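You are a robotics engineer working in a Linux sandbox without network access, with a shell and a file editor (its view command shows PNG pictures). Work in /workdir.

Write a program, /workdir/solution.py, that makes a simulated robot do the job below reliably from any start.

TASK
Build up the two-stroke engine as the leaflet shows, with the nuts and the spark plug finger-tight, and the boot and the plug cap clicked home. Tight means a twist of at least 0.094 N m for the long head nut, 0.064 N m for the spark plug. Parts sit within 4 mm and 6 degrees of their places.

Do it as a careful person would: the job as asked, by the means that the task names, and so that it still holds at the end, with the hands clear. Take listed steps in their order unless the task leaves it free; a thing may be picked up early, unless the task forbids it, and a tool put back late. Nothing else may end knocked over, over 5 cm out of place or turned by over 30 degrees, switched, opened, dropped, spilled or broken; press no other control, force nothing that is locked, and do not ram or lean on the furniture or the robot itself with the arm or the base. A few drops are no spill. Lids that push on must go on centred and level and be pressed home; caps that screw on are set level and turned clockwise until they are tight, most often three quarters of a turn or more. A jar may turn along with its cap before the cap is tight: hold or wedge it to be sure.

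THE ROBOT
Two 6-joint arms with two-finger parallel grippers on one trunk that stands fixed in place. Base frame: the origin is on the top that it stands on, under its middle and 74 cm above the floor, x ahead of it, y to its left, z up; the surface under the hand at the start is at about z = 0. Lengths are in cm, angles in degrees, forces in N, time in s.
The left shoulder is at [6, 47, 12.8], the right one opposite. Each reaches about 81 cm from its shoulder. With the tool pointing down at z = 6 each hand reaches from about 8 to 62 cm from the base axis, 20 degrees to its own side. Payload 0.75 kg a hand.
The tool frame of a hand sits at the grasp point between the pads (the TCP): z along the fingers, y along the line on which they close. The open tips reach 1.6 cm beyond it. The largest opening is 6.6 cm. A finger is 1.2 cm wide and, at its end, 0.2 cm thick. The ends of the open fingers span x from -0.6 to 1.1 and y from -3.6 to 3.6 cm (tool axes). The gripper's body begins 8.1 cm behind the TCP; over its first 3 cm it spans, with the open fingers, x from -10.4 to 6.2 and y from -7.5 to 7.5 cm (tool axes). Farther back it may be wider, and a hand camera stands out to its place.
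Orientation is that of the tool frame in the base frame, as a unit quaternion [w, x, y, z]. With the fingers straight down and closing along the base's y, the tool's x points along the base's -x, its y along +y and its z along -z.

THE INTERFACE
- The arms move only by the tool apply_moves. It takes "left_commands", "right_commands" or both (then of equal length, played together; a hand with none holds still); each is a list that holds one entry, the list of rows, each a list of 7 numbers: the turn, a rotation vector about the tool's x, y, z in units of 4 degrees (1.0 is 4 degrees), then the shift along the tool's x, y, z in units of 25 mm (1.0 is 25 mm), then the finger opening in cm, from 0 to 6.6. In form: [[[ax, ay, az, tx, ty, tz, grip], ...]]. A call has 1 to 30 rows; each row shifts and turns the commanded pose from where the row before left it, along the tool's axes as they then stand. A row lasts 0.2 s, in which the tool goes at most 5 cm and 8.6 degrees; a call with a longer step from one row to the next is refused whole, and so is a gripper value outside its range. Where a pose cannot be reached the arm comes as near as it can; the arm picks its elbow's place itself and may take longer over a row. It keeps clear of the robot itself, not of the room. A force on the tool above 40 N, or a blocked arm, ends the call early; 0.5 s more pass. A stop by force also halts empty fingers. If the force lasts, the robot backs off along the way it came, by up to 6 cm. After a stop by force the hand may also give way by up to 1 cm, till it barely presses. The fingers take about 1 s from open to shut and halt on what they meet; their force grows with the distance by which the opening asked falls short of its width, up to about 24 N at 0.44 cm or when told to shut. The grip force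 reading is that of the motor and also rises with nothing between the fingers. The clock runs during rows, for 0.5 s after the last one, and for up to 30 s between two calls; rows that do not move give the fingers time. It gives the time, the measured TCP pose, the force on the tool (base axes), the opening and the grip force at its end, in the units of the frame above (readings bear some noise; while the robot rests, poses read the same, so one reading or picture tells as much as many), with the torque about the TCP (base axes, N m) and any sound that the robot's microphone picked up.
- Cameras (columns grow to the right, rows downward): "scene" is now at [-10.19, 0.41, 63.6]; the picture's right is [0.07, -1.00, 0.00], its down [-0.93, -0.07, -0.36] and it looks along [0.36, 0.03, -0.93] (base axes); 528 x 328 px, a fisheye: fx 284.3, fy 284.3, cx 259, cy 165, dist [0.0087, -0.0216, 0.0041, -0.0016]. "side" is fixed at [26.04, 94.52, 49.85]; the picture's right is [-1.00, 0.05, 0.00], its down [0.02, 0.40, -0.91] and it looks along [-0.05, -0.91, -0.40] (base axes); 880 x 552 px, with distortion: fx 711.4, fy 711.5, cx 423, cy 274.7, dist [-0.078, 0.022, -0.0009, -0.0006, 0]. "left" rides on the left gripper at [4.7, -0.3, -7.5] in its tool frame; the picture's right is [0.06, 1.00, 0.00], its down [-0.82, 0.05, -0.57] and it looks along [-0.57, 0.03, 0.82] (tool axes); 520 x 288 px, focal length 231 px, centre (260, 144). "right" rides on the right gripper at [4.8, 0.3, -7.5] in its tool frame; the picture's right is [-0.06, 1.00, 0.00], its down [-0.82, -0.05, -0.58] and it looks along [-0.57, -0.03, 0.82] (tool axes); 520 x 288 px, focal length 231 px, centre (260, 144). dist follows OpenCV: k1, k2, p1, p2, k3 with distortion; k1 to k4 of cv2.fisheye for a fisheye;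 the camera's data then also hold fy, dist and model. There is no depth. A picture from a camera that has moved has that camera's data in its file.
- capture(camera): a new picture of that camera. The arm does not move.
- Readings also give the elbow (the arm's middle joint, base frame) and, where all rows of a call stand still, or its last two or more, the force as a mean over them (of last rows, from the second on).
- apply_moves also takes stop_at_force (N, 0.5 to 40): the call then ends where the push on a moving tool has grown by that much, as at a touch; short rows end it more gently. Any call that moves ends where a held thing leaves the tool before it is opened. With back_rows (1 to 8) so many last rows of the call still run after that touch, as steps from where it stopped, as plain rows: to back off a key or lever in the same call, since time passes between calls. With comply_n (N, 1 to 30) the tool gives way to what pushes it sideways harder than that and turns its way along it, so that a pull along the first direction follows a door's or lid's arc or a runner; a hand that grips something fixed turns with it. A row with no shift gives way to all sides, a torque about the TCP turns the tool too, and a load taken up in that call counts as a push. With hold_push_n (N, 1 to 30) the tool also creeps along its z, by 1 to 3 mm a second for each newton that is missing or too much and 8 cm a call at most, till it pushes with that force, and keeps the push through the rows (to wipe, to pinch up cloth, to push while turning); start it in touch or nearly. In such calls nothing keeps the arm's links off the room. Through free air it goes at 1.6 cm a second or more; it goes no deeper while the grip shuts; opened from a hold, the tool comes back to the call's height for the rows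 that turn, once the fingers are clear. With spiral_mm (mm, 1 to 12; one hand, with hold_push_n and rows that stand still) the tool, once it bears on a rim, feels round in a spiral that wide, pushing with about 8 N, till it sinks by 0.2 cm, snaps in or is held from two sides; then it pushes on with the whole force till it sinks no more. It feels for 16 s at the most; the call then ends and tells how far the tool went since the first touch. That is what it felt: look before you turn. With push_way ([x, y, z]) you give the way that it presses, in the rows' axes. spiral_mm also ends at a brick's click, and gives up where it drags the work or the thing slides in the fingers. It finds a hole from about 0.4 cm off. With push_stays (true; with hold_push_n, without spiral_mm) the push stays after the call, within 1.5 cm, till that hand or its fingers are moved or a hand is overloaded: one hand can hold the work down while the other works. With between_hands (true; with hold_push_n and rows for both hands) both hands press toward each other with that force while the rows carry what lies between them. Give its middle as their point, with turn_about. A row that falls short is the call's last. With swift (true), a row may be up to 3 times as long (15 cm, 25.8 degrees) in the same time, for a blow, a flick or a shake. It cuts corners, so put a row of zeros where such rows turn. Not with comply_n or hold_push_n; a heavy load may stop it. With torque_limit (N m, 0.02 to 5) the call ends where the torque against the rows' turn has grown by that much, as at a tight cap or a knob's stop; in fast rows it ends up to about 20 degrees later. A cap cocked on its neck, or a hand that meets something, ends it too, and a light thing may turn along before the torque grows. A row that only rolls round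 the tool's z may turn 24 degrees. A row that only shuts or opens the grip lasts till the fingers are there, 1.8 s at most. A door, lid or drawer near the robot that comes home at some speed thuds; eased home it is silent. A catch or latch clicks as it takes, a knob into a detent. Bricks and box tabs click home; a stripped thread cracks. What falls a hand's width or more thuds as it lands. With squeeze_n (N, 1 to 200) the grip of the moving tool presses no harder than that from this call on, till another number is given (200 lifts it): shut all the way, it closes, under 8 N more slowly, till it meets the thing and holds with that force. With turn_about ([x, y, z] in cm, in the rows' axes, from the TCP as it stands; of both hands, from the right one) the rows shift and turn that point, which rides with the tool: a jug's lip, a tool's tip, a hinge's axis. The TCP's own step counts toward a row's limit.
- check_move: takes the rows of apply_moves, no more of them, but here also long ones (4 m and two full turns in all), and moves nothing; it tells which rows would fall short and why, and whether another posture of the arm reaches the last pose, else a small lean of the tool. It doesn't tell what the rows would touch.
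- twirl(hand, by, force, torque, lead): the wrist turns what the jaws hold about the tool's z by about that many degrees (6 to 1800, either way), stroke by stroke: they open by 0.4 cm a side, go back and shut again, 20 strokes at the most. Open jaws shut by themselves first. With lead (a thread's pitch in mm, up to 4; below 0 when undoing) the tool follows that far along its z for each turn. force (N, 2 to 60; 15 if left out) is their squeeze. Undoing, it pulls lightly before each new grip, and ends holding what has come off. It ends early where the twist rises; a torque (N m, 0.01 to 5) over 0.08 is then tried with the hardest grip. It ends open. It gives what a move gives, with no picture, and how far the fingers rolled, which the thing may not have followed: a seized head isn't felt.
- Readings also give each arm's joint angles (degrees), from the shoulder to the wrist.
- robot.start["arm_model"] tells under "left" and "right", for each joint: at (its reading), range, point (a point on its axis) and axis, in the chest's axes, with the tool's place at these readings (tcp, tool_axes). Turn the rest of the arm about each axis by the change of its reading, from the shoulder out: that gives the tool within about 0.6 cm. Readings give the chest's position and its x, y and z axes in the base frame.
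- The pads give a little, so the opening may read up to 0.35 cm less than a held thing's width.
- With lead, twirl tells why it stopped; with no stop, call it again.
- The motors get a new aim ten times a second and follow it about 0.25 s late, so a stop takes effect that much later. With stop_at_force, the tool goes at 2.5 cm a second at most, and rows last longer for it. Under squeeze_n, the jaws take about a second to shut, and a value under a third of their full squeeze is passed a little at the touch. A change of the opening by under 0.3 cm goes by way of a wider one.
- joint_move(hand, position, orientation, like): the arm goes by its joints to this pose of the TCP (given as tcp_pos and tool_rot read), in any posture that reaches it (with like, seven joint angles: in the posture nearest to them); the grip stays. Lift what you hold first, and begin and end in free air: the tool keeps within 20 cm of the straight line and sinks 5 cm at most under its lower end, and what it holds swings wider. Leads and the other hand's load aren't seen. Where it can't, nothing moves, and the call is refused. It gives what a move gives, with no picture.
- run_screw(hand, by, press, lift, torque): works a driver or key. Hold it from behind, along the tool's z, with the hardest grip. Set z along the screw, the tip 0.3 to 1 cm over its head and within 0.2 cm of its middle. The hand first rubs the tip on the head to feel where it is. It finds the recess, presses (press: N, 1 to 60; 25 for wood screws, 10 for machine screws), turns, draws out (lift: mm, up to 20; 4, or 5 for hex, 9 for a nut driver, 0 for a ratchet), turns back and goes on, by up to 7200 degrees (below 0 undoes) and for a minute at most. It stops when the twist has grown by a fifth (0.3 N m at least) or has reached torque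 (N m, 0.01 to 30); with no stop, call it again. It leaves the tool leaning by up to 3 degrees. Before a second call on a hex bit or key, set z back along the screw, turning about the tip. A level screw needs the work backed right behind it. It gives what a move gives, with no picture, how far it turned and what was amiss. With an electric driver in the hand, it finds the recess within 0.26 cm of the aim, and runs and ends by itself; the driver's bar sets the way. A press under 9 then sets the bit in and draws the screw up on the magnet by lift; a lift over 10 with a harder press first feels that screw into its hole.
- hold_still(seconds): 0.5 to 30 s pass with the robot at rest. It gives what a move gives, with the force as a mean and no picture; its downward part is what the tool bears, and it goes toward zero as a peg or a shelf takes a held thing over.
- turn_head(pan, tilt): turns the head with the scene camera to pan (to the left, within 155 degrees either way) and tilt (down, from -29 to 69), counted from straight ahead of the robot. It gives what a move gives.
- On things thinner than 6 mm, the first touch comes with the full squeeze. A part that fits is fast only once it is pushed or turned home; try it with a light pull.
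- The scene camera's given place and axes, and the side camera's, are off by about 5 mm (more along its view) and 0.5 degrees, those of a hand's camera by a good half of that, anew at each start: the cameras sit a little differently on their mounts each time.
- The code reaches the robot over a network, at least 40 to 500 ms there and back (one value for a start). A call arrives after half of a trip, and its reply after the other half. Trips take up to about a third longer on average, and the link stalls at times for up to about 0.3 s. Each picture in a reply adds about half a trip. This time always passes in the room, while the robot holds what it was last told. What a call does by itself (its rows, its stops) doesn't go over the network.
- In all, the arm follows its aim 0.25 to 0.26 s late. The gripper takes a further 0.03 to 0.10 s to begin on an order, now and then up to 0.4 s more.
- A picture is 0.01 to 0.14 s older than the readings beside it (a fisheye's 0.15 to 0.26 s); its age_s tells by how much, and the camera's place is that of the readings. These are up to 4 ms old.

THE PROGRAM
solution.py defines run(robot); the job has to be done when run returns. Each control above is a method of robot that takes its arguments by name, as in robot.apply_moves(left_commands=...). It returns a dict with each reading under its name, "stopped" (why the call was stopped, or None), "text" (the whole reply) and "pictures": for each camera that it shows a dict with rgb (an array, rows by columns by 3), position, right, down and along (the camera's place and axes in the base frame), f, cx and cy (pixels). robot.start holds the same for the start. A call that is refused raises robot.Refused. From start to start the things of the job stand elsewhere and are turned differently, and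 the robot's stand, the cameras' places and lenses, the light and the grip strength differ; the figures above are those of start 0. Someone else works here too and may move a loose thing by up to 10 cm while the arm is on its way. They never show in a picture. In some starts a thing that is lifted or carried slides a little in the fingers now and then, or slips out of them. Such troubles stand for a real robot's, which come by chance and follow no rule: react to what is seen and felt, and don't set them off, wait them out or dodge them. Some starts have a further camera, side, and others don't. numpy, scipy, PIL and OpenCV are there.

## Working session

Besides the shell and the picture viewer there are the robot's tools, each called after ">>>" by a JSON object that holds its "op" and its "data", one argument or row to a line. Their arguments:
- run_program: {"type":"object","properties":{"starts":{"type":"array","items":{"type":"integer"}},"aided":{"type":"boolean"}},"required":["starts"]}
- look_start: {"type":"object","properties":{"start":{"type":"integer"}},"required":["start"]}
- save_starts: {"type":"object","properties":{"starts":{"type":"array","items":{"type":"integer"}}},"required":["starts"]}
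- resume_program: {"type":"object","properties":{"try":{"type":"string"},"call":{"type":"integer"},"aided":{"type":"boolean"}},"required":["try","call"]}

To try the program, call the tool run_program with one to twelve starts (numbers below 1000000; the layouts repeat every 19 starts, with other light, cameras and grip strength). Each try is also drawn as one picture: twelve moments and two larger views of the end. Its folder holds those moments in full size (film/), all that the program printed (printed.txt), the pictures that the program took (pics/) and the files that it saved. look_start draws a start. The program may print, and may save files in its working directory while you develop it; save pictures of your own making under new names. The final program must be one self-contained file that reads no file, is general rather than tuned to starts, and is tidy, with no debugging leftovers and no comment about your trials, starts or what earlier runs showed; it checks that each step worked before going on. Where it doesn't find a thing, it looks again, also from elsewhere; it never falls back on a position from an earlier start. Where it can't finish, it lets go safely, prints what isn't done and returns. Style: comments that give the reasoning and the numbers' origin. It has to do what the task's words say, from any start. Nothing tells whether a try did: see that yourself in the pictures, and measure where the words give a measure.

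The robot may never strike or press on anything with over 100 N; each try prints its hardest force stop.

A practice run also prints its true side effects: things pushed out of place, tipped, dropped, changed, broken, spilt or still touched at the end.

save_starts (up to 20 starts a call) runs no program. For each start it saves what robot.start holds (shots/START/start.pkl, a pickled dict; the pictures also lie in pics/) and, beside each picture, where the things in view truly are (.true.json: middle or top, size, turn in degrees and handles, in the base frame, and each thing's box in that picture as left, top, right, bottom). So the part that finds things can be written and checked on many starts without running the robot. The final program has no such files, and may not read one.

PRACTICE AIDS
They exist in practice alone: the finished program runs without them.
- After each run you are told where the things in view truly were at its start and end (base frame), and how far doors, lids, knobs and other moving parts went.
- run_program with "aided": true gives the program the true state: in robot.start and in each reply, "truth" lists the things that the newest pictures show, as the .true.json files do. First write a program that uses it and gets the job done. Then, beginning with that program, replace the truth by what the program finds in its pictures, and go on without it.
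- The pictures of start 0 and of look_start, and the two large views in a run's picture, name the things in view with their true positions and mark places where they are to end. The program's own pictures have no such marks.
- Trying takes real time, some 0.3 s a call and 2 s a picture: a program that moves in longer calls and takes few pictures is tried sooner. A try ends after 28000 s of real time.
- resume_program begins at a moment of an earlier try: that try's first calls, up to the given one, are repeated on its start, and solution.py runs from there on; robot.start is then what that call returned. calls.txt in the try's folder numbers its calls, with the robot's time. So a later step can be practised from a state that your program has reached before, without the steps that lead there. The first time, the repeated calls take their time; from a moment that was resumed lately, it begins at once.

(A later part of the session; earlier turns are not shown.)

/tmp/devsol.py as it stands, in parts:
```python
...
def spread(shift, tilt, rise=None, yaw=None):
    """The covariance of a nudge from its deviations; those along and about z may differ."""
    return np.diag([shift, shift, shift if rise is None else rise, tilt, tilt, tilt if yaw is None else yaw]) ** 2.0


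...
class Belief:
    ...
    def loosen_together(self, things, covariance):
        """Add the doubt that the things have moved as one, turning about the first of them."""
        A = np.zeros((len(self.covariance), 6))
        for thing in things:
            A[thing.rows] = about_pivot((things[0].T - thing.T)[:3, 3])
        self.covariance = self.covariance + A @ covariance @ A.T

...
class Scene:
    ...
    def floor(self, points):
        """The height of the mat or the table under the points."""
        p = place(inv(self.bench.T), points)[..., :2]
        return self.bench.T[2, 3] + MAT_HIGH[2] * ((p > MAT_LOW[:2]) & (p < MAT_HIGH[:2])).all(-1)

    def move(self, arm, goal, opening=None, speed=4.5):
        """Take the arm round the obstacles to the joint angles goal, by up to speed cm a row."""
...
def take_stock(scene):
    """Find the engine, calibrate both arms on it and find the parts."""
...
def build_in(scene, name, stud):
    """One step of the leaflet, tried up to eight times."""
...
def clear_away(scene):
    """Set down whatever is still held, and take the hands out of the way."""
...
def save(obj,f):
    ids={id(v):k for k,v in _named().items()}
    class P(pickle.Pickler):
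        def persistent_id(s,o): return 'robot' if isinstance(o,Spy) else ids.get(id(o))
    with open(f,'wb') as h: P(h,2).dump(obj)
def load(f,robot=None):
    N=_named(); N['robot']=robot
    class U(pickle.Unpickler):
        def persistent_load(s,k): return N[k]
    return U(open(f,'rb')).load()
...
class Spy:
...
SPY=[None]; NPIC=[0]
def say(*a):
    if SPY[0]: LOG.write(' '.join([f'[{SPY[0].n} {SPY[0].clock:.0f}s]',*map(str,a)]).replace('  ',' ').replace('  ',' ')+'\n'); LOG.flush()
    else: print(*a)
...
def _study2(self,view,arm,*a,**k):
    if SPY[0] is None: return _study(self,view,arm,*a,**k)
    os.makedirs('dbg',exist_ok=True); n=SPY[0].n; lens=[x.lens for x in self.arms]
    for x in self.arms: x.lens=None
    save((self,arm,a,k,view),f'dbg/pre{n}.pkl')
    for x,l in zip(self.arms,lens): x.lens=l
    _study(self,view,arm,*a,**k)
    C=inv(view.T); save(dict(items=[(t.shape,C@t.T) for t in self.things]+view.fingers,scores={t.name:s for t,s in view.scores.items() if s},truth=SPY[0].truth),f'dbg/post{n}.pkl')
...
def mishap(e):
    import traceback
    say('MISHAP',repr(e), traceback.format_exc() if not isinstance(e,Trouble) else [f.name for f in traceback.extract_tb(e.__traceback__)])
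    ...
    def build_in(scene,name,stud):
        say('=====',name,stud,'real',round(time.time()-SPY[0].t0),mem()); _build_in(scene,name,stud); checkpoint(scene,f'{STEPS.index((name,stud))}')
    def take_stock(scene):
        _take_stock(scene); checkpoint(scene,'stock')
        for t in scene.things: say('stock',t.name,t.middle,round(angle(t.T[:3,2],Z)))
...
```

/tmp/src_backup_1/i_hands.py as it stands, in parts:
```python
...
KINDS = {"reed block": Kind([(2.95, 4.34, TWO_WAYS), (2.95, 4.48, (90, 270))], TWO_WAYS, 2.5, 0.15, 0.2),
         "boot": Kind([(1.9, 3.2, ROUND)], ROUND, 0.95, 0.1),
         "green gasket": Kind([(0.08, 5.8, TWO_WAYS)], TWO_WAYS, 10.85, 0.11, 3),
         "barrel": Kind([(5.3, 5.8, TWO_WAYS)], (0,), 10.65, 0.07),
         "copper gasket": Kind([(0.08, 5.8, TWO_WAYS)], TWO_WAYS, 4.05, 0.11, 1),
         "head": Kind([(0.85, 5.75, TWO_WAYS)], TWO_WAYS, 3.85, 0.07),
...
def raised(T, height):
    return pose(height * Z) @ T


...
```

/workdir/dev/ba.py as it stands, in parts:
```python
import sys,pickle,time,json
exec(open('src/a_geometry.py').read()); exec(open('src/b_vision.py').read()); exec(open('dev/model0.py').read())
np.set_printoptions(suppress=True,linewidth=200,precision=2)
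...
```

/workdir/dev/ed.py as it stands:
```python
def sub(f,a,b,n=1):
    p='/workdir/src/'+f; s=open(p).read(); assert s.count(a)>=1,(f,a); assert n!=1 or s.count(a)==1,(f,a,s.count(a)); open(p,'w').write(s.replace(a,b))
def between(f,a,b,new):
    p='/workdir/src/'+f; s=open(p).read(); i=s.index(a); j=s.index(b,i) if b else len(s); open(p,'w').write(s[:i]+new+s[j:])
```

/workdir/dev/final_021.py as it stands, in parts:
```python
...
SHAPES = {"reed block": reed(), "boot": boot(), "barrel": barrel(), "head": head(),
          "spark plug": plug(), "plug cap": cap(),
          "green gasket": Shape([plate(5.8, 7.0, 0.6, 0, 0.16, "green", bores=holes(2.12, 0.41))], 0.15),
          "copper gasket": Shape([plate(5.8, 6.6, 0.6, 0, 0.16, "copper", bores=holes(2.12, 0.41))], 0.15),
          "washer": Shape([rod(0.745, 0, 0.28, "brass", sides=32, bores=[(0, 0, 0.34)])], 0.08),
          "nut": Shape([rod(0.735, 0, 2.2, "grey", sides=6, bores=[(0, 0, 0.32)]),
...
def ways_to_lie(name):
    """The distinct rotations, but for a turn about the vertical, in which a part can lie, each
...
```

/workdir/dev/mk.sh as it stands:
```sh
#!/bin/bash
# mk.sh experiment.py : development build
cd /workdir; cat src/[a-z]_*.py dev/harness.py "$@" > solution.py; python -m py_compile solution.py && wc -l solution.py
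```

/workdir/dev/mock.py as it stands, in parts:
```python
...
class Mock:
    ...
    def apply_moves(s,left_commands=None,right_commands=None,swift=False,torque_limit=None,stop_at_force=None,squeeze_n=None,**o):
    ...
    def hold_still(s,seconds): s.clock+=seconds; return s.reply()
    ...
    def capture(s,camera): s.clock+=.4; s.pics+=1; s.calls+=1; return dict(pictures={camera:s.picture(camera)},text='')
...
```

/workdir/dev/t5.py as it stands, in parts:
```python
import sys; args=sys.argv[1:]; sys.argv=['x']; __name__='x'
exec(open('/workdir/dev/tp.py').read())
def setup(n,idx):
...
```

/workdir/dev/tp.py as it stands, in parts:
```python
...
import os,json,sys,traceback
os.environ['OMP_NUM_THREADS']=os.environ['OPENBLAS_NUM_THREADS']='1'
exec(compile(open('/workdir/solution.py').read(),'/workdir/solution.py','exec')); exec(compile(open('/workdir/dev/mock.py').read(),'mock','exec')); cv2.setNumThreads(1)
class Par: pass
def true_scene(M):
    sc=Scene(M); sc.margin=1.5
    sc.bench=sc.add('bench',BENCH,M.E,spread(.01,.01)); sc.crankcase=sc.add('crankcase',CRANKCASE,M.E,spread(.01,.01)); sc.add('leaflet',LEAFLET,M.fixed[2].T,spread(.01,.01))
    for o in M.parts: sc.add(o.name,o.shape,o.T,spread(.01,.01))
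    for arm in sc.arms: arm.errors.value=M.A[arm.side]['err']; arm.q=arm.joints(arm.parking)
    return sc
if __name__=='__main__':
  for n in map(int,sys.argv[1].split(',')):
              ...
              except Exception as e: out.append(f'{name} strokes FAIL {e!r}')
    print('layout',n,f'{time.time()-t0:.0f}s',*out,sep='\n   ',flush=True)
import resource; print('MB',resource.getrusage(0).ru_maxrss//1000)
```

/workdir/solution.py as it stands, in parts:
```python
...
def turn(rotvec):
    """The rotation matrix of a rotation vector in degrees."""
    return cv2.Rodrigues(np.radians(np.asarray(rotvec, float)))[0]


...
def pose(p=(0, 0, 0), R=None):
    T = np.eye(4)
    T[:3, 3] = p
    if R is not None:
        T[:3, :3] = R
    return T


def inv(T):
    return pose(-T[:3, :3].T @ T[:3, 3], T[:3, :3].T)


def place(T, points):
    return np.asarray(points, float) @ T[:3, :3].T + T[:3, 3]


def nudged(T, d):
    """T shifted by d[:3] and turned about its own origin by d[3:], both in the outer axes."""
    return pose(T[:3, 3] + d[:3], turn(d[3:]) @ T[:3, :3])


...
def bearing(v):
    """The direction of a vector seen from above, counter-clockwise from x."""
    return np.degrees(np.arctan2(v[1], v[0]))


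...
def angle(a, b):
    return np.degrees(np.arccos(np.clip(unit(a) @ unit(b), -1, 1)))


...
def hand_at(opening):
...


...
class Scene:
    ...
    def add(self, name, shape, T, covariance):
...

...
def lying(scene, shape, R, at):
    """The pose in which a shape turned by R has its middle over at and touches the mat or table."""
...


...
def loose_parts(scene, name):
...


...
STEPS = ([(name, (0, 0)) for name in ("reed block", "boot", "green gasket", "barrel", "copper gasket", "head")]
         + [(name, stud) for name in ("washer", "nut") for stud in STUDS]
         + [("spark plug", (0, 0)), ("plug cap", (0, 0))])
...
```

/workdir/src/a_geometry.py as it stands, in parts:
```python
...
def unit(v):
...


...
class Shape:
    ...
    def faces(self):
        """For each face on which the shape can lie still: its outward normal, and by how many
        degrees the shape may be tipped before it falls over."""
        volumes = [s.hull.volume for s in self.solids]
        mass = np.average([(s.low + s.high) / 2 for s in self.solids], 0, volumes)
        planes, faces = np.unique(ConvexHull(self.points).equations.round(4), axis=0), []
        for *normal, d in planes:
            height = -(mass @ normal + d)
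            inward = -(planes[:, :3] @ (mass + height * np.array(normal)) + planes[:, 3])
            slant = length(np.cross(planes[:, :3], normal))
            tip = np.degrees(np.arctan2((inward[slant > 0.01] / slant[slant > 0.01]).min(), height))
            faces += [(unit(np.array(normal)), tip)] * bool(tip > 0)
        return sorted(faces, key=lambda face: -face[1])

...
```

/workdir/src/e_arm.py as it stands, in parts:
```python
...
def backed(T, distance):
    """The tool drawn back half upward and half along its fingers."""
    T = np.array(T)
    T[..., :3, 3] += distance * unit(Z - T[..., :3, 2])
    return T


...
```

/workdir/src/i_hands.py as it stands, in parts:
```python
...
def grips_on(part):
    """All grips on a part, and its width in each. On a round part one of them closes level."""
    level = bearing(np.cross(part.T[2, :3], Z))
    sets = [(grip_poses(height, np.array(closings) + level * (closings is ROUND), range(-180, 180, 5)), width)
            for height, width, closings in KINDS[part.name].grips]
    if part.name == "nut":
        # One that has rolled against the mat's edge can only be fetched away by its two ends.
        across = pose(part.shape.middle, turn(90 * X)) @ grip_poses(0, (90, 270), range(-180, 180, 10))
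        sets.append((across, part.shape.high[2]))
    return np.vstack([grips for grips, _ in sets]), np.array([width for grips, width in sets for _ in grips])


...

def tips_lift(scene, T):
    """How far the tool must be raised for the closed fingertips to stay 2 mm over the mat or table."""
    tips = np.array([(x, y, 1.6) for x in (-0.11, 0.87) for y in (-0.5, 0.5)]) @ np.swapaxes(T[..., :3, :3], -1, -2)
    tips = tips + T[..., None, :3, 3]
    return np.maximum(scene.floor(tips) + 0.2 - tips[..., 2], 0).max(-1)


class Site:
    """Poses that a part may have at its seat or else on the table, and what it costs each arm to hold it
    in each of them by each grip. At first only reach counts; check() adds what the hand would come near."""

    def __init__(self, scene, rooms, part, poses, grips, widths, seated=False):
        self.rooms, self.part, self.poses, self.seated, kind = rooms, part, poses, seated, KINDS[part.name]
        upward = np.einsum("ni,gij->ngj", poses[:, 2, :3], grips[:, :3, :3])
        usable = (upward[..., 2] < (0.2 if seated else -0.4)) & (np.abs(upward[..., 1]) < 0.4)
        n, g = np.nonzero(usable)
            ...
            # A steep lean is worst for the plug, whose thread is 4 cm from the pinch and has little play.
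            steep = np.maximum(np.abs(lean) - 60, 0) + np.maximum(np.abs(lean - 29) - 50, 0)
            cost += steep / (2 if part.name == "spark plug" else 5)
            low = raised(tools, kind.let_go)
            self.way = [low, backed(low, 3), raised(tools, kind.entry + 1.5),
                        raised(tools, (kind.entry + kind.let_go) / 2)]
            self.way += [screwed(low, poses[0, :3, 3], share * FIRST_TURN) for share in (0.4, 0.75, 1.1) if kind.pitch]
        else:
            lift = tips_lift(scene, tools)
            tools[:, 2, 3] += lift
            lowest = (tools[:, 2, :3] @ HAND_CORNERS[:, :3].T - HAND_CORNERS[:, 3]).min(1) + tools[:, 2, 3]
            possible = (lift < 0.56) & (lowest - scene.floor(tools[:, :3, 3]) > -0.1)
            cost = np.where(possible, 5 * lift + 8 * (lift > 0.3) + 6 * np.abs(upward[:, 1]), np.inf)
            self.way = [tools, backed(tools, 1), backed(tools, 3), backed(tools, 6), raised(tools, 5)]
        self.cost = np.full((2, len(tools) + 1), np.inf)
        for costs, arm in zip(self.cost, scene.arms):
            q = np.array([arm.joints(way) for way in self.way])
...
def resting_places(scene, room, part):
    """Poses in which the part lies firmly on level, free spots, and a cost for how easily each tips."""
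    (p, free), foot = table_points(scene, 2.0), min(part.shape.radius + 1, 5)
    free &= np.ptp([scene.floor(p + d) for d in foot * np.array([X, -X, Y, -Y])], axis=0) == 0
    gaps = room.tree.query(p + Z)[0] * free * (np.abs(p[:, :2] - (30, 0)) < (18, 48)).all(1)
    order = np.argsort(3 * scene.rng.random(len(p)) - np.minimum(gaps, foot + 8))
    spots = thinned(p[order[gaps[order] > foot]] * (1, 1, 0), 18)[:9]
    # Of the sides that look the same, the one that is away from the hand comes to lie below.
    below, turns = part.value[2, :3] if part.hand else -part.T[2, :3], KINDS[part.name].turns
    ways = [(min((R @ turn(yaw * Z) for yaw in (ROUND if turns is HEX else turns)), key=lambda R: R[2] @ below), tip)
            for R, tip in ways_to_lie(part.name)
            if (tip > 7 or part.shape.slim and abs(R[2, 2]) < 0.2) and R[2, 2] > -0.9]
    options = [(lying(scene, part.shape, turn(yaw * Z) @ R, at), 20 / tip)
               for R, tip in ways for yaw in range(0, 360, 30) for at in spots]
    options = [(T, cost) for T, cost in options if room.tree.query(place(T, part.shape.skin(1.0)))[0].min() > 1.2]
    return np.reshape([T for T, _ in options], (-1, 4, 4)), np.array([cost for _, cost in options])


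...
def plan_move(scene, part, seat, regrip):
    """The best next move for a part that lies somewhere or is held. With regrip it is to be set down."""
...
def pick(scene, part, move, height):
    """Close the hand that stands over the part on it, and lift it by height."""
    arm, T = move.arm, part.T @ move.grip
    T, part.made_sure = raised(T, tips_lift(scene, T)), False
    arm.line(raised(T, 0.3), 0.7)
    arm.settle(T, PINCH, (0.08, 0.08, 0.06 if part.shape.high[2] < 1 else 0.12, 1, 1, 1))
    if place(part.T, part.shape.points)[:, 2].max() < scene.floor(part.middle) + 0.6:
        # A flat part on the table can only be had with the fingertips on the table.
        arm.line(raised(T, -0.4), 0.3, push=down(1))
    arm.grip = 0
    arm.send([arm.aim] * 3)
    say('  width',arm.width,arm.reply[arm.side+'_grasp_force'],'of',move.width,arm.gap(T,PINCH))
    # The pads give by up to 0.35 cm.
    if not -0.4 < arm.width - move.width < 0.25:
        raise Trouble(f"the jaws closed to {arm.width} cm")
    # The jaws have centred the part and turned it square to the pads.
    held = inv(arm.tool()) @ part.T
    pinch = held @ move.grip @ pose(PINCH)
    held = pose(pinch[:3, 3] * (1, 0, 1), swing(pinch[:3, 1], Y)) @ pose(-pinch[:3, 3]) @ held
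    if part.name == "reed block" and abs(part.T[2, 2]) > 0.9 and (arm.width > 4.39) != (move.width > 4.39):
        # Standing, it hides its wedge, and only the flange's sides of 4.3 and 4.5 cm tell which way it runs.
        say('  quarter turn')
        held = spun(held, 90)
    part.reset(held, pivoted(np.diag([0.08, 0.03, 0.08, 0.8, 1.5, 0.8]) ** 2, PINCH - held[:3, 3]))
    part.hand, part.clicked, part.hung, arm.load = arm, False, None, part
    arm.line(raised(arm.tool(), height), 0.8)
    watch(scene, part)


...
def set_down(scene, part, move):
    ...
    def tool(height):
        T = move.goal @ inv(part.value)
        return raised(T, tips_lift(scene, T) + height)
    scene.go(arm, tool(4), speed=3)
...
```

```bash
cd /workdir; python - <<'E'
import sys; sys.path.insert(0,'dev')
from ed import *
sub('e_arm.py','''    """The tool drawn back half upward and half along its fingers."""
    T = np.array(T)
    T[..., :3, 3] += distance * unit(Z - T[..., :3, 2])
''','''    """The tool drawn back half upward and half along its fingers, but not along the line on which they
    close: the open jaws pass the widest parts by only 4 mm a side."""
    T = np.array(T)
    T[..., :3, 3] += distance * unit(Z - T[..., :3, 2] - T[..., 2:3, 1] * T[..., :3, 1])
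''')
sub('a_geometry.py','''        degrees the shape may be tipped before it falls over."""''','''        degrees the shape may be tipped before it falls over. Onto a face under 6 degrees off it only rocks."""''')
sub('a_geometry.py','(inward[slant > 0.01] / slant[slant > 0.01])','(inward[slant > 0.1] / slant[slant > 0.1])')
E
python dev/final.py /tmp/new.py
for f in dev/final_021.py /tmp/new.py; do python - $f <<'E'
import sys
exec(open(sys.argv[1]).read())
for n in SHAPES: print(n,[((R[2].round(2)+0).tolist(),round(t)) for R,t in ways_to_lie(n)])
print()
E
done
python - <<'E'
from PIL import Image, ImageDraw
import json, numpy as np, glob, os
d='/workdir/runs/022_start251/pics/'
P=np.array([43.9,-11,2.3]); tiles=[]
for f in sorted(glob.glob(d+'*.png')):
    n=os.path.basename(f)[:-4]
    if 'scene' in n or 'side' in n or int(n[:3])>340: continue
    j=json.load(open(f[:-4]+'.json')); v=P-np.array(j['position']); z=v@np.array(j['along'])
    if z<3: continue
    u=j['cx']+j['f']*(v@np.array(j['right']))/z; w=j['cy']+j['f']*(v@np.array(j['down']))/z
    if not(10<u<510 and 0<w<280) or (w>110 and abs(u-260)>90): continue
    r=int(231*10/z)
    p=Image.open(f).convert('RGB').crop((int(u)-r,int(w)-r,int(u)+r,int(w)+r)).resize((250,250),Image.LANCZOS)
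    ImageDraw.Draw(p).text((4,4),n,fill=(255,0,255)); tiles.append(p)
print(len(tiles)); tiles=tiles[:9]+tiles[-9:] if len(tiles)>18 else tiles
im=Image.new('RGB',(1500,250*((len(tiles)+5)//6)))
for i,p in enumerate(tiles): im.paste(p,((i%6)*250,(i//6)*250))
im.save('/tmp/z.png')
E
```

```text
unused globals ['run']
long [] lines 2491
words []
reed block [([0.0, 0.0, 1.0], 4), ([0.0, 0.78, 0.63], 37), ([0.0, 0.0, -1.0], 20), ([0.95, 0.0, 0.31], 16), ([0.74, 0.0, -0.67], 16), ([0.0, 0.71, -0.7], 13)]
boot [([0.0, 0.0, 1.0], 48), ([0.0, 0.0, -1.0], 42), ([0.99, 0.13, -0.04], 8)]
barrel [([0.0, 0.0, 1.0], 42), ([1.0, 0.0, 0.0], 48), ([-1.0, 0.0, 0.0], 48), ([0.0, 0.0, -1.0], 40), ([0.0, -1.0, 0.0], 20), ([0.0, 1.0, 0.0], 3)]
head [([0.0, 0.0, 1.0], 69), ([0.0, 0.0, -1.0], 59)]
spark plug [([0.0, 0.0, 1.0], 12), ([0.08, 0.99, -0.09], 4), ([0.0, 0.0, -1.0], 4)]
plug cap [([0.0, 0.0, 1.0], 19), ([0.99, 0.13, 0.0], 8), ([0.0, 0.0, -1.0], 5)]
green gasket [([0.0, 0.0, 1.0], 88), ([0.0, 0.0, -1.0], 88)]
copper gasket [([0.0, 0.0, 1.0], 88), ([0.0, 0.0, -1.0], 88)]
washer [([0.0, 0.0, 1.0], 79), ([0.0, 0.0, -1.0], 79), ([0.96, 0.29, 0.0], 6)]
nut [([0.0, 0.0, 1.0], 29), ([0.0, -1.0, 0.0], 30), ([0.0, 0.0, -1.0], 27)]

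reed block [([0.0, 0.0, 1.0], 4), ([0.0, 0.78, 0.63], 37), ([0.0, 0.0, -1.0], 23), ([0.95, 0.0, 0.31], 16), ([0.74, 0.0, -0.67], 16), ([0.0, 0.71, -0.7], 15)]
boot [([0.0, 0.0, 1.0], 48), ([0.0, 0.0, -1.0], 42), ([0.99, 0.13, -0.04], 8)]
barrel [([0.0, 0.0, 1.0], 42), ([1.0, 0.0, 0.0], 48), ([-1.0, 0.0, 0.0], 48), ([0.0, 0.0, -1.0], 40), ([0.0, -1.0, 0.0], 20), ([0.0, 1.0, 0.0], 3)]
head [([0.0, 0.0, 1.0], 69), ([0.0, 0.0, -1.0], 59), ([1.0, 0.0, 0.0], 21), ([0.0, 1.0, -0.05], 14)]
spark plug [([0.0, 0.0, 1.0], 12), ([0.08, 0.99, -0.09], 4), ([0.0, 0.0, -1.0], 4)]
plug cap [([0.0, 0.0, 1.0], 19), ([0.99, 0.13, 0.0], 8), ([0.0, 0.0, -1.0], 5)]
green gasket [([0.0, 0.0, 1.0], 88), ([0.0, 0.0, -1.0], 88)]
copper gasket [([0.0, 0.0, 1.0], 88), ([0.0, 0.0, -1.0], 88)]
washer [([0.0, 0.0, 1.0], 79), ([0.0, 0.0, -1.0], 79), ([0.96, 0.29, 0.0], 6)]
nut [([0.0, 0.0, 1.0], 29), ([0.0, -1.0, 0.0], 30), ([0.0, 0.0, -1.0], 27)]

19
```

View /tmp/z.png

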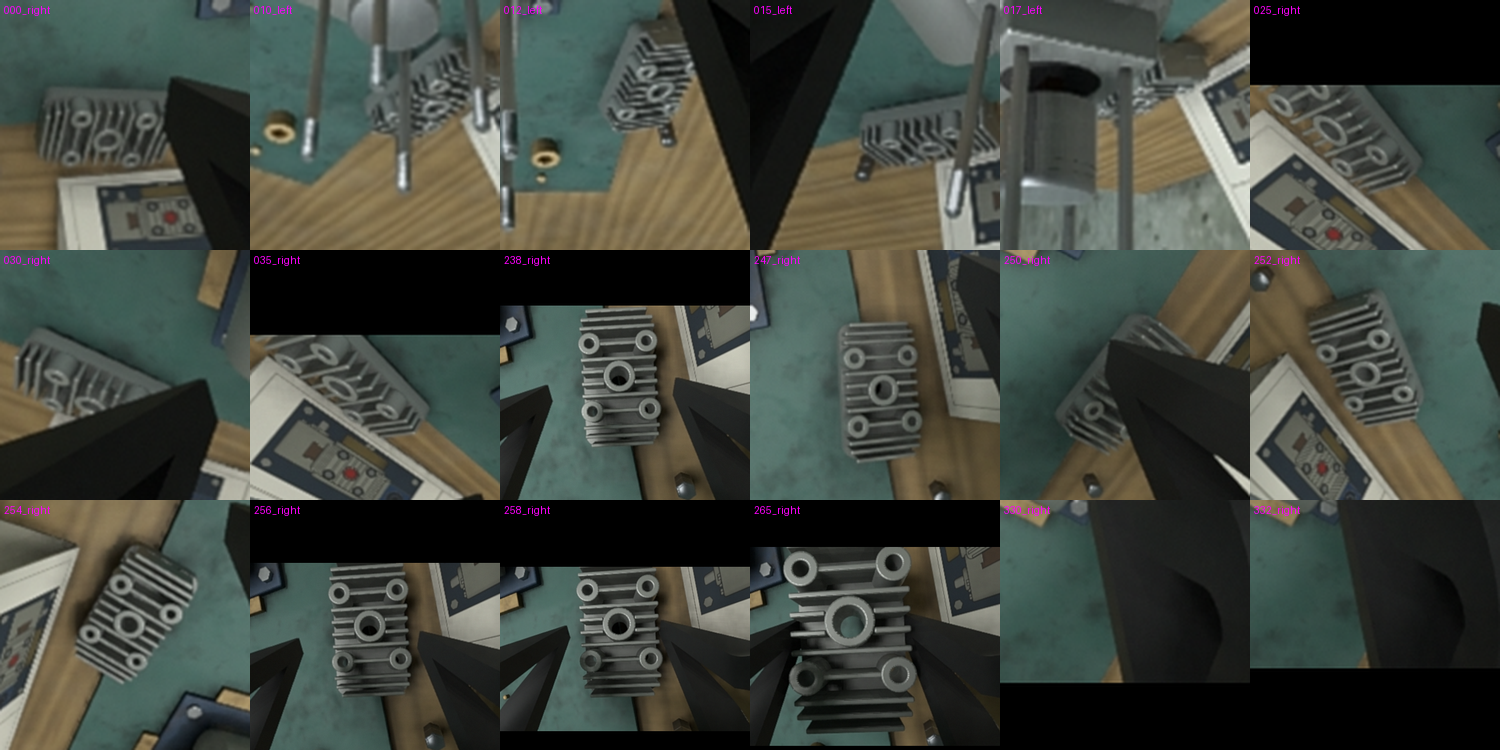

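```bash
cd /workdir; python - <<'E'
import sys; sys.path.insert(0,'dev')
from ed import *
sub('i_hands.py','''    if part.name == "nut":
        # One that has rolled against the mat's edge can only be fetched away by its two ends.
''','''    if part.name in ("nut", "head"):
        # A nut that has rolled against the mat's edge, or a head that stands on its long side, can
        # only be fetched away by its top and bottom.
''')
sub('i_hands.py','''    options = [(lying(scene, part.shape, turn(yaw * Z) @ R, at), 20 / tip)
''','''    # The head would fall hard, so it is stood on edge only if there is no other way.
    options = [(lying(scene, part.shape, turn(yaw * Z) @ R, at), 20 / tip + 12 * (part.name == "head" and tip < 45))
''')
E
cat src/[a-z]_*.py dev/harness.py > /tmp/devb.py
cat > dev/tp2.py <<'E'
# the planner on the head as it lies, with noise; the gap of the chosen grip to the leaflet's plane
import os,sys
os.environ['OMP_NUM_THREADS']=os.environ['OPENBLAS_NUM_THREADS']='1'
src=open('/workdir/dev/tp.py').read().replace('/workdir/solution.py','/tmp/devb.py').split("if __name__")[0]; exec(src)
for n in map(int,sys.argv[1].split(',')):
    M=Mock(n,0,render=False); sc=true_scene(M); L=[]; say=lambda *a:L.append(a)
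    for name,stud in STEPS:
        kind=KINDS[name]; base=next(t for t in sc.things if t.name==kind.on); seat=pose(place(base.T,np.add(kind.seat,(*stud,0))),M.E[:3,:3]); part=loose_parts(sc,name)[0]
        if name=='head': break
        part.value=seat; part.built_in=True
    T0=part.T.copy(); leaf=next(t for t in sc.things if t.name=='leaflet'); rng=np.random.default_rng(1)
    print(n,'head',part.middle,'axis',T0[:3,2],'leaflet',leaf.T[:3,3])
    for k in range(int(sys.argv[2])):
        part.value=nudged(T0,rng.normal(size=6)*(.1,.1,.05,1,1,1)*(k>0)); t0=time.time()
        try: m=plan_move(sc,part,seat,False)
        except Trouble as e: print('  ',e); continue
        p=place(inv(leaf.T)@part.T@m.grip,hand_at(6.6)[:,:3]); p=p[np.abs(p[:,1])<21.2]
        print('  ',L[-1][2:6],'gap to leaflet',(p@(-.866,0,.5)-.09).min().round(2) if len(p) else None,round(time.time()-t0),flush=True)
E
(python dev/tp2.py 0 8 > /tmp/a.txt 2>&1 & python dev/tp2.py 4 8 > /tmp/b.txt 2>&1; wait); cat /tmp/a.txt /tmp/b.txt
```

```text
0 head [ 33.9 -17.1   2.3] axis [0.29 0.01 0.96] leaflet [39.66 -2.12  0.  ]
   ('right', array([16.34, 27.39]), 'lean 25', 'final') gap to leaflet 0.35 5
   ('right', array([16.33, 28.2 ]), 'lean 25', 'final') gap to leaflet 0.46 4
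   ('right', array([16.32, 27.26]), 'lean 25', 'final') gap to leaflet 0.4 3
   ('right', array([17.33, 28.99]), 'lean 25', 'final') gap to leaflet 0.28 3
   ('right', array([8.73]), 'lean 10', 'final') gap to leaflet 0.75 0
   ('right', array([18.18, 29.71]), 'lean 15', 'final') gap to leaflet 0.33 4
   ('right', array([8.39]), 'lean -5', 'final') gap to leaflet 0.87 0
   ('right', array([16.34, 27.26]), 'lean 25', 'final') gap to leaflet 0.3 4
4 head [ 43.9  -11.     2.29] axis [0.26 0.01 0.97] leaflet [49.82  6.51  0.  ]
   ('right', array([4.96]), 'lean 25', 'final') gap to leaflet 1.41 1
   ('right', array([4.96]), 'lean 25', 'final') gap to leaflet 1.43 0
   ('right', array([5.71]), 'lean 35', 'final') gap to leaflet 1.94 0
   ('right', array([5.88]), 'lean 25', 'final') gap to leaflet 1.18 0
   ('right', array([5.71]), 'lean 35', 'final') gap to leaflet 2.1 0
   ('right', array([5.85]), 'lean 25', 'final') gap to leaflet 1.0 0
   ('right', array([4.77]), 'lean 35', 'final') gap to leaflet 2.13 0
   ('right', array([4.96]), 'lean 25', 'final') gap to leaflet 1.43 0
```

```bash
cd /workdir; sed -i 's/part.value=nudged(T0,rng.normal(size=6)\*(.1,.1,.05,1,1,1)\*(k>0))/part.value=nudged(T0,rng.normal(size=6)*(.1,.1,0,1,1,1)*(k>0)+(0,0,-.07*k,0,0,0))/' dev/tp2.py
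(python dev/tp2.py 0 7 > /tmp/a.txt 2>&1 & python dev/tp2.py 4 7 > /tmp/b.txt 2>&1; wait); echo BEFORE; cat /tmp/a.txt /tmp/b.txt
python - <<'E'
import sys; sys.path.insert(0,'dev')
from ed import *
between('i_hands.py','def tips_lift','class Site','''def tips_lift(scene, T, width):
    """How far the tool must be raised for the fingertips to stay 2 mm over the mat or table, both
    when shut and when open round that width. In a tilted hand one of the open tips is the lowest."""
    shut = np.array([(x, y, 1.6) for x in (-0.11, 0.87) for y in (-0.5, 0.5)])
    apart = shut + np.multiply.outer(width, shut * Y)
    tips = np.concatenate(np.broadcast_arrays(shut, apart), -2) @ np.swapaxes(T[..., :3, :3], -1, -2)
    tips = tips + T[..., None, :3, 3]
    return np.maximum(scene.floor(tips) + 0.2 - tips[..., 2], 0).max(-1)


''')
sub('i_hands.py','lift = tips_lift(scene, tools)','lift = tips_lift(scene, tools, self.widths)')
sub('i_hands.py','raised(T, tips_lift(scene, T)), False','raised(T, tips_lift(scene, T, move.width)), False')
sub('i_hands.py','raised(T, tips_lift(scene, T) + height)','raised(T, tips_lift(scene, T, move.width) + height)')
E
grep -n tips_lift src/*.py
cat src/[a-z]_*.py dev/harness.py > /tmp/devb.py
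(python dev/tp2.py 0 7 > /tmp/a.txt 2>&1 & python dev/tp2.py 4 7 > /tmp/b.txt 2>&1; wait); echo AFTER; cat /tmp/a.txt /tmp/b.txt
```

```text
BEFORE
0 head [ 33.9 -17.1   2.3] axis [0.29 0.01 0.96] leaflet [39.66 -2.12  0.  ]
   ('right', array([16.34, 27.39]), 'lean 25', 'final') gap to leaflet 0.35 4
   ('right', array([16.76, 28.2 ]), 'lean 20', 'final') gap to leaflet 0.5 4
   ('right', array([17.11, 29.  ]), 'lean 25', 'final') gap to leaflet 0.34 4
   no grip can be found
   ('right', array([20.36, 29.82]), 'lean 0', 'final') gap to leaflet 0.57 3
   no grip can be found
   no grip can be found
4 head [ 43.9  -11.     2.29] axis [0.26 0.01 0.97] leaflet [49.82  6.51  0.  ]
   ('right', array([4.96]), 'lean 25', 'final') gap to leaflet 1.41 1
   ('right', array([5.76]), 'lean 25', 'final') gap to leaflet 1.38 0
   ('right', array([6.51]), 'lean 35', 'final') gap to leaflet 1.88 0
   ('right', array([  inf, 19.38]), 'lean 10', 'final') gap to leaflet 0.84 3
   ('right', array([16.72, 18.88]), 'lean 25', 'final') gap to leaflet 1.47 4
   ('right', array([  inf, 28.93]), 'lean 0', 'final') gap to leaflet 0.42 4
   ('right', array([7.35]), 'lean 25', 'final') gap to leaflet 1.52 0
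src/i_hands.py:33:def tips_lift(scene, T, width):
src/i_hands.py:71:            lift = tips_lift(scene, tools, self.widths)
src/i_hands.py:243:    T, part.made_sure = raised(T, tips_lift(scene, T, move.width)), False
src/i_hands.py:290:        return raised(T, tips_lift(scene, T, move.width) + height)
AFTER
0 head [ 33.9 -17.1   2.3] axis [0.29 0.01 0.96] leaflet [39.66 -2.12  0.  ]
   ('right', array([16.34, 27.39]), 'lean 25', 'final') gap to leaflet 0.35 4
   ('right', array([16.49, 28.2 ]), 'lean 25', 'final') gap to leaflet 0.42 4
   ('right', array([16.82, 28.92]), 'lean 25', 'final') gap to leaflet 0.34 3
   ('right', array([18.43, 30.96]), 'lean 15', 'final') gap to leaflet 0.3 4
   ('right', array([17.65, 29.5 ]), 'lean 25', 'final') gap to leaflet 0.4 4
   ('right', array([20.74, 31.86]), 'lean -10', 'final') gap to leaflet 0.11 3
   ('right', array([10.12]), 'lean -5', 'final') gap to leaflet 0.65 0
4 head [ 43.9  -11.     2.29] axis [0.26 0.01 0.97] leaflet [49.82  6.51  0.  ]
   ('right', array([4.96]), 'lean 25', 'final') gap to leaflet 1.41 1
   ('right', array([5.76]), 'lean 25', 'final') gap to leaflet 1.38 0
   ('right', array([6.57]), 'lean 25', 'final') gap to leaflet 1.4 0
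   ('right', array([7.29]), 'lean 25', 'final') gap to leaflet 1.08 0
   ('right', array([7.21]), 'lean 25', 'final') gap to leaflet 1.47 0
   ('right', array([7.92]), 'lean 25', 'final') gap to leaflet 0.83 0
   ('right', array([7.4]), 'lean 25', 'final') gap to leaflet 1.52 0
```

```bash
cd /workdir; sed -n 240,285p src/f_scene.py; sed -n 88,109p src/d_belief.py
cat > dev/tp3.py <<'E'
# the planner on a head that stands on its side or end, or lies upside down
import os,sys
os.environ['OMP_NUM_THREADS']=os.environ['OPENBLAS_NUM_THREADS']='1'
src=open('/workdir/dev/tp.py').read().replace('/workdir/solution.py','/tmp/devb.py').split("if __name__")[0]; exec(src)
for n in map(int,sys.argv[1].split(',')):
    M=Mock(n,0,render=False); sc=true_scene(M); L=[]; say=lambda *a:L.append(a)
    for name,stud in STEPS:
        kind=KINDS[name]; base=next(t for t in sc.things if t.name==kind.on); seat=pose(place(base.T,np.add(kind.seat,(*stud,0))),M.E[:3,:3]); part=loose_parts(sc,name)[0]
        if name=='head': break
        part.value=seat; part.built_in=True
    at=part.middle+(1.1*X if n==0 else 0); yaw=bearing(part.T[:,0])
    for R in (turn(90*Y),turn(180*Y))[:1+(n%3==0)]:
        part.value=lying(sc,part.shape,turn(yaw*Z)@R,at); out=[]; t0=time.time()
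        for k in range(4):
            try: m=plan_move(sc,part,seat,False)
            except Trouble as e: out.append(str(e)); break
            a=L[-1]; out.append(f'{a[2]} {a[3]} w{m.width} tilt here {angle((part.T@m.grip)[:3,2],-Z):.0f} there {angle((m.goal@m.grip)[:3,2],-Z):.0f} {a[-1] or "seat"}'); part.value=m.goal
            if m.final: break
        print(n,round(R[2,2]),' | '.join(out),f'{time.time()-t0:.0f}s',flush=True)
E
(timeout 100 python dev/tp3.py 0,2,5,8 > /tmp/a.txt 2>&1 & timeout 100 python dev/tp3.py 4,9,14,16 > /tmp/b.txt 2>&1; wait); cat /tmp/a.txt /tmp/b.txt
```

```text
    def look(self, arm, wanted=None, fingers=False):
        """Take a picture with the hand's camera and learn from the known things in it.
        Returns the view, whose scores tell how well each thing was borne out."""
        view = View(self.robot.capture(camera=arm.side)["pictures"][arm.side])
        self.study(view, arm, wanted, fingers)
        return view

    def study(self, view, arm, wanted=None, fingers=False):
        """Fit the held part, the biggest things in the view, and those wanted; arm None is the head.
        wanted gives for each thing the covariance of how it may have moved."""
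        camera, errors = (arm.camera, arm.unknowns) if arm else (lambda: self.head.value, [self.head])
        held, slack = [arm.load] if arm and arm.load else [], dict(wanted or {})
        slack.update({thing: slack_in_fingers(thing) for thing in held})

        def jaw(side):
            return inv(arm.mount.value) @ pose((0, side * arm.width / 2, 0))

        def seen(thing):
            return inv(arm.mount.value) @ thing.value if thing in held else inv(camera()) @ thing.T

        def size(thing):
            middle = place(seen(thing), thing.shape.middle)
            return thing.shape.radius / length(middle) * view.inside(view.project(middle), -60)

        def hiding(thing):
            return ([(FINGERS[side], jaw(side)) for side in FINGERS if arm]
                    + [(t.shape, seen(t)) for t in self.things if t is not thing])
        for side in FINGERS if fingers else ():
            self.measure(view, FINGERS[side], lambda: jaw(side), [arm.mount], [])
        # Big, well-known things come first: they fix the camera for the small ones.
        rest = sorted((t for t in self.things if t not in (self.crankcase, self.bench, *slack)), key=size)
        landmarks = [self.crankcase, self.bench] + [t for t in rest[::-1][:4] if size(t) > 0.03]
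        for thing in dict.fromkeys([*held, *landmarks, *slack]):
            thing.loosen(spread(0.005, 0.01) * (thing is not self.bench))
            unknowns = [thing, arm.mount] if thing in held else [thing, *errors]
            view.scores[thing] = self.measure(view, thing.shape, lambda: seen(thing), unknowns,
                                              hiding(thing), slack.get(thing))
        view.T = camera()
        view.on_bench = inv(self.bench.T) @ view.T
        view.fingers = [(FINGERS[side], jaw(side)) for side in FINGERS if arm]

    def measure(self, view, shape, seen, unknowns, others, slack=None):
        """Fit a shape whose pose in the camera's frame is seen(), and learn from it. Returns the share
        of its outline that was found. With slack, the first unknown is also taken to have jumped,
        and that is believed if it fits clearly better: the farther the jump, the more clearly."""
        self.covariance = self.covariance - gain @ gained @ J @ self.covariance
        self.covariance = (self.covariance + self.covariance.T) / 2


class Thing(Unknown):
    """A thing with its pose: in the base frame, or in the tool's frame while a hand holds it."""

    def __init__(self, belief, name, shape, T, covariance):
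        super().__init__(belief, T, covariance)
        self.name, self.shape, self.weight = name, shape, WEIGHTS.get(name, 0.1)
        self.hand, self.built_in, self.clicked = None, False, False
        self.turned = 0           # degrees that it has been screwed in
        self.hung = None          # the vertical in the tool's frame when it was last seen in the fingers
        self.made_sure = False    # whether it has just been seen from close by

    @property
    def T(self):
        return self.hand.tool() @ self.value if self.hand else self.value

    @property
    def middle(self):
        return place(self.T, self.shape.middle)
0 0 right [  inf 21.58] w2.8 tilt here 60 there 30 (array([ 28.  , -14.6 ,   6.12]), 93) | right [1.11] w5.75 tilt here 58 there 35 seat 1s
0 -1 right [  inf 22.89] w5.75 tilt here 30 there 57 (array([ 34.  , -38.6 ,   5.22]), 93) | right [1.11] w5.75 tilt here 58 there 35 seat 1s
2 0 right [  inf 21.57] w2.8 tilt here 60 there 30 (array([ 26.  , -16.6 ,   6.12]), 93) | right [1.1] w5.75 tilt here 58 there 35 seat 0s
5 0 right [  inf 21.43] w2.8 tilt here 60 there 30 (array([ 34.  , -12.6 ,   6.12]), 93) | right [0.97] w5.75 tilt here 58 there 35 seat 1s
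8 0 right [  inf 21.43] w2.8 tilt here 60 there 30 (array([ 40.  , -14.6 ,   6.12]), 93) | right [0.97] w5.75 tilt here 58 there 35 seat 1s
4 0 right [  inf 21.43] w2.8 tilt here 60 there 30 (array([ 38.  , -10.6 ,   6.12]), 93) | right [0.97] w5.75 tilt here 58 there 35 seat 1s
9 0 right [  inf 21.43] w2.8 tilt here 50 there 40 (array([ 42.  , -20.6 ,   6.12]), 93) | right [0.97] w5.75 tilt here 58 there 35 seat 1s
9 -1 right [  inf 21.15] w5.75 tilt here 50 there 37 (array([ 39.3 , -22.79,   6.12]), 93) | right [0.97] w5.75 tilt here 58 there 35 seat 1s
14 0 right [  inf 64.77] w2.8 tilt here 20 there 20 (array([ 43.4, -46. ,   2.9]), 90) | right [  inf 21.43] w2.8 tilt here 50 there 40 (array([ 13.3 , -19.21,   5.22]), 93) | left [0.97] w5.75 tilt here 58 there 35 seat 1s
16 0 right [  inf 21.43] w2.8 tilt here 60 there 30 (array([ 30.  , -16.6 ,   6.12]), 93) | right [0.97] w5.75 tilt here 58 there 35 seat 1s
```

```bash
cd /workdir; cat > dev/half.py <<'E'

# ---- entry for a resumed try: the engine is built up to the head ----
Scene.study=_study
def checkpoint(*a): pass
def run(robot):
    robot=SPY[0]=Spy(robot)
    if robot.start['right_tcp_pos'][2]<12:
        robot.apply_moves(right_commands=[[[0,0,0,0,0,-0.4,6.6]]*16])
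    r=dict(robot.hold_still(seconds=1)); r['pictures']={s:robot.capture(camera=s)['pictures'][s] for s in('left','right')}; robot.start=r
    scene=Scene(robot); add=scene.add
    def add2(name,shape,T,cov):
        t=add(name,shape,T,spread(.01,.01) if name=='crankcase' else cov)
        if name=='crankcase':
            group=[t]
            for n,_ in STEPS[:5]:
                base=next(x for x in scene.things if x.name==KINDS[n].on); p=add(n,SHAPES[n],base.T@pose(KINDS[n].seat),spread(.08,.5,.05,1)); p.built_in=True; group.append(p)
            scene.belief.loosen_together(group,cov)
        return t
    scene.add=add2
    try:
        take_stock(scene); build_in(scene,'head',(0,0)); print('head built in')
    except Exception as e: mishap(e); print('stopped',e)
    clear_away(scene)
E
bash dev/mk.sh dev/half.py
```

```text
2631 solution.py
```

>>> {"op": "resume_program", "data": {
  "try": "022_start247",
  "call": 243,
  "aided": true
}}

```text
start 247: the program ran to its end; ended at 561 s after 10 calls; force stops 0; side effects: none; picture: runs/024_start247/film.png
truly, at the start (base frame, cm): green base gasket middle [13.5, 31.5, 2.0], turned -90.0 degrees; finned cylinder barrel middle [26.0, 19.7, 4.2], turned -90.0 degrees; copper head gasket middle [25.0, 31.5, 2.0], turned -90.0 degrees; cylinder head middle [33.9, -17.1, 2.2], turned 92.0 degrees; reed valve block middle [4.4, 19.1, 2.4], turned -33.0 degrees; long head nut middle [29.7, -5.3, 2.1], turned -34.0 degrees; long head nut middle [32.3, -33.6, 2.1], turned -29.0 degrees; long head nut middle [32.3, 1.4, 2.1], turned 21.0 degrees; long head nut middle [29.8, -45.1, 1.2], turned -26.0 degrees; spark plug middle [27.5, -22.0, 4.3], turned -5.0 degrees; red plug cap middle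 [24.9, -40.3, 2.7], turned -144.0 degrees; rubber inlet boot middle [36.4, 16.1, 1.6], turned 97.0 degrees; engine leaflet middle [48.9, -2.0, 13.3], turned -89.0 degrees; crankcase middle [19.5, 1.5, 11.5], turned -90.0 degrees; engine job board middle [20.5, 1.5, 1.8], turned -90.0 degrees
truly, at the end (base frame, cm): finned cylinder barrel middle [19.6, 0.6, 14.7], turned -90.0 degrees; copper head gasket middle [19.5, 1.5, 18.1], turned -92.0 degrees; cylinder head middle [35.3, -17.3, 2.9], turned 94.0 degrees; reed valve block middle [19.5, 10.0, 8.7], turned -89.0 degrees; long head nut middle [29.7, -5.3, 2.1], turned -34.0 degrees; long head nut middle [32.3, -33.6, 2.1], turned -29.0 degrees; long head nut middle [32.3, 1.4, 2.1], turned 21.0 degrees; long head nut middle [29.8, -45.1, 1.2], turned -26.0 degrees; spark plug middle [27.5, -22.0, 4.3], turned -5.0 degrees; red plug cap middle [24.9, -40.3, 2.7], turned -144.0 degrees; rubber inlet boot middle [19.5, 10.0, 11.5], turned 44.0 degrees; door lever middle [51.5, 81.1, 28.1], turned to -0.0 degrees (shut 0.0, open 40.0)
truly, parts that move: door lever turns from 0 (shut) to 40 (open) degrees: -0 at the start, -0 to -0 on the way, -0 at the end
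stopped <<run_path>.Thing object at 0x7f736d7da520>
```

```bash
cd /workdir; cp dev/final_021.py solution.py; d=runs/$(ls -t runs | head -1); echo $d; grep -v "seed \(nut\|plug\|spark\)" $d/log.txt | cut -c1-200 | tail -70
```

```text
runs/024_start247
[1 548s]  right hand out of reach, approached as far as the arm can: row 16 (row 16: joint 5 at its end (1 is at the shoulder); short by 0.7 cm and 0.0 degrees)
[10 561s] MISHAP KeyError(<<run_path>.Thing object at 0x7f736d7da520>) Traceback (most recent call last):
 File "solution.py", line 2629, in run
 take_stock(scene); build_in(scene,'head',(0,0)); print('head built in')
 ~~~~~~~~~~^^^^^^^
 File "solution.py", line 2597, in take_stock
 _take_stock(scene); checkpoint(scene,'stock')
 ~~~~~~~~~~~^^^^^^^
 File "solution.py", line 1716, in take_stock
 views = [find_engine(scene)]
    ~~~~~~~~~~~^^^^^^^
 File "solution.py", line 1378, in find_engine
 if min(view.scores[t] for t in scene.things) > 0.3:
  ~~~^^^^^^^^^^^^^^^^^^^^^^^^^^^^^^^^^^^^^^
 File "solution.py", line 1378, in <genexpr>
 if min(view.scores[t] for t in scene.things) > 0.3:
   ~~~~~~~~~~~^^^
KeyError: <<run_path>.Thing object at 0x7f736d7da520>
```

```bash
cd /workdir; python - <<'E'
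s=open('dev/half.py').read()
s=s.replace("Scene.study=_study\n","""def _study3(self,view,arm,*a,**k):
    _study2(self,view,arm,*a,**k)
    if arm is None:
        say('overview',{t.name:round(s,2) for t,s in view.scores.items()})
        view.scores.update({t:1 for t in self.things if t.built_in})
Scene.study=_study3
""")
open('dev/half.py','w').write(s)
E
bash dev/mk.sh dev/half.py
```

```text
2636 solution.py
```

>>> {"op": "resume_program", "data": {
  "try": "022_start247",
  "call": 243,
  "aided": true
}}

```text
start 247: the program ran to its end; ended at 561 s after 10 calls; force stops 0; side effects: none; picture: runs/025_start247/film.png
truly, at the start (base frame, cm): green base gasket middle [13.5, 31.5, 2.0], turned -90.0 degrees; finned cylinder barrel middle [26.0, 19.7, 4.2], turned -90.0 degrees; copper head gasket middle [25.0, 31.5, 2.0], turned -90.0 degrees; cylinder head middle [33.9, -17.1, 2.2], turned 92.0 degrees; reed valve block middle [4.4, 19.1, 2.4], turned -33.0 degrees; long head nut middle [29.7, -5.3, 2.1], turned -34.0 degrees; long head nut middle [32.3, -33.6, 2.1], turned -29.0 degrees; long head nut middle [32.3, 1.4, 2.1], turned 21.0 degrees; long head nut middle [29.8, -45.1, 1.2], turned -26.0 degrees; spark plug middle [27.5, -22.0, 4.3], turned -5.0 degrees; red plug cap middle [24.9, -40.3, 2.7], turned -144.0 degrees; rubber inlet boot middle [36.4, 16.1, 1.6], turned 97.0 degrees; engine leaflet middle [48.9, -2.0, 13.3], turned -89.0 degrees; crankcase middle [19.5, 1.5, 11.5], turned -90.0 degrees; engine job board middle [20.5, 1.5, 1.8], turned -90.0 degrees
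truly, at the end (base frame, cm): finned cylinder barrel middle [19.6, 0.6, 14.7], turned -90.0 degrees; copper head gasket middle [19.5, 1.5, 18.1], turned -92.0 degrees; cylinder head middle [35.3, -17.3, 2.9], turned 94.0 degrees; reed valve block middle [19.5, 10.0, 8.7], turned -89.0 degrees; long head nut middle [29.7, -5.3, 2.1], turned -34.0 degrees; long head nut middle [32.3, -33.6, 2.1], turned -29.0 degrees; long head nut middle [32.3, 1.4, 2.1], turned 21.0 degrees; long head nut middle [29.8, -45.1, 1.2], turned -26.0 degrees; spark plug middle [27.5, -22.0, 4.3], turned -5.0 degrees; red plug cap middle [24.9, -40.3, 2.7], turned -144.0 degrees; rubber inlet boot middle [19.5, 10.0, 11.5], turned 44.0 degrees; door lever middle [51.5, 81.1, 28.1], turned to -0.0 degrees (shut 0.0, open 40.0)
truly, parts that move: door lever turns from 0 (shut) to 40 (open) degrees: -0 at the start, -0 to -0 on the way, -0 at the end
stopped Can't get local object 'run.<locals>.add2'
```

```bash
cd /workdir; cp dev/final_021.py solution.py; d=runs/$(ls -t runs | head -1); echo $d; grep -v "seed \(nut\|plug\|spark\)" $d/log.txt | cut -c1-200 | tail -70
```

```text
runs/025_start247
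[1 548s]  right hand out of reach, approached as far as the arm can: row 16 (row 16: joint 5 at its end (1 is at the shoulder); short by 0.7 cm and 0.0 degrees)
[10 561s] MISHAP AttributeError("Can't get local object 'run.<locals>.add2'") Traceback (most recent call last):
 File "solution.py", line 2634, in run
 take_stock(scene); build_in(scene,'head',(0,0)); print('head built in')
 ~~~~~~~~~~^^^^^^^
 File "solution.py", line 2597, in take_stock
 _take_stock(scene); checkpoint(scene,'stock')
 ~~~~~~~~~~~^^^^^^^
 File "solution.py", line 1716, in take_stock
 views = [find_engine(scene)]
    ~~~~~~~~~~~^^^^^^^
 File "solution.py", line 1377, in find_engine
 scene.study(view, None, {leaflet: None})
 ~~~~~~~~~~~^^^^^^^^^^^^^^^^^^^^^^^^^^^^^
 File "solution.py", line 2612, in _study3
 _study2(self,view,arm,*a,**k)
 ~~~~~~~^^^^^^^^^^^^^^^^^^^^^^
 File "solution.py", line 2575, in _study2
 save((self,arm,a,k,view),f'dbg/pre{n}.pkl')
 ~~~~^^^^^^^^^^^^^^^^^^^^^^^^^^^^^^^^^^^^^^^
 File "solution.py", line 2537, in save
 with open(f,'wb') as h: P(h,2).dump(obj)
       ~~~~~~~~~~~^^^^^
AttributeError: Can't get local object 'run.<locals>.add2'
```

```bash
cd /workdir; cat > dev/half.py <<'E'

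# ---- entry for a resumed try: the engine is built up to the head ----
def _study3(self,view,arm,*a,**k):
    _study2(self,view,arm,*a,**k)
    if arm is None:
        say('overview',{t.name:round(s,2) for t,s in view.scores.items()})
        view.scores.update({t:1 for t in self.things if t.built_in})
Scene.study=_study3
_add=Scene.add
def _add2(scene,name,shape,T,cov):
    t=_add(scene,name,shape,T,spread(.01,.01) if name=='crankcase' else cov)
    if name=='crankcase':
        group=[t]
        for n,_ in STEPS[:5]:
            base=next(x for x in scene.things if x.name==KINDS[n].on); p=_add(scene,n,SHAPES[n],base.T@pose(KINDS[n].seat),spread(.08,.5,.05,1)); p.built_in=True; group.append(p)
        scene.belief.loosen_together(group,cov)
    return t
Scene.add=_add2
_find_parts=find_parts
def find_parts(scene,views,name=None):
    save((scene,views,name),f'ck_find{SPY[0].n}.pkl'); return _find_parts(scene,views,name)
def run(robot):
    robot=SPY[0]=Spy(robot)
    if robot.start['right_tcp_pos'][2]<12:
        robot.apply_moves(right_commands=[[[0,0,0,0,0,-0.4,6.6]]*14])
    r=dict(robot.hold_still(seconds=1)); r['pictures']={s:robot.capture(camera=s)['pictures'][s] for s in('left','right')}; robot.start=r
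    scene=Scene(robot)
    try:
        take_stock(scene); build_in(scene,'head',(0,0)); print('head built in')
    except Exception as e: mishap(e); print('stopped',e)
    clear_away(scene)
E
bash dev/mk.sh dev/half.py
```

```text
2639 solution.py
```

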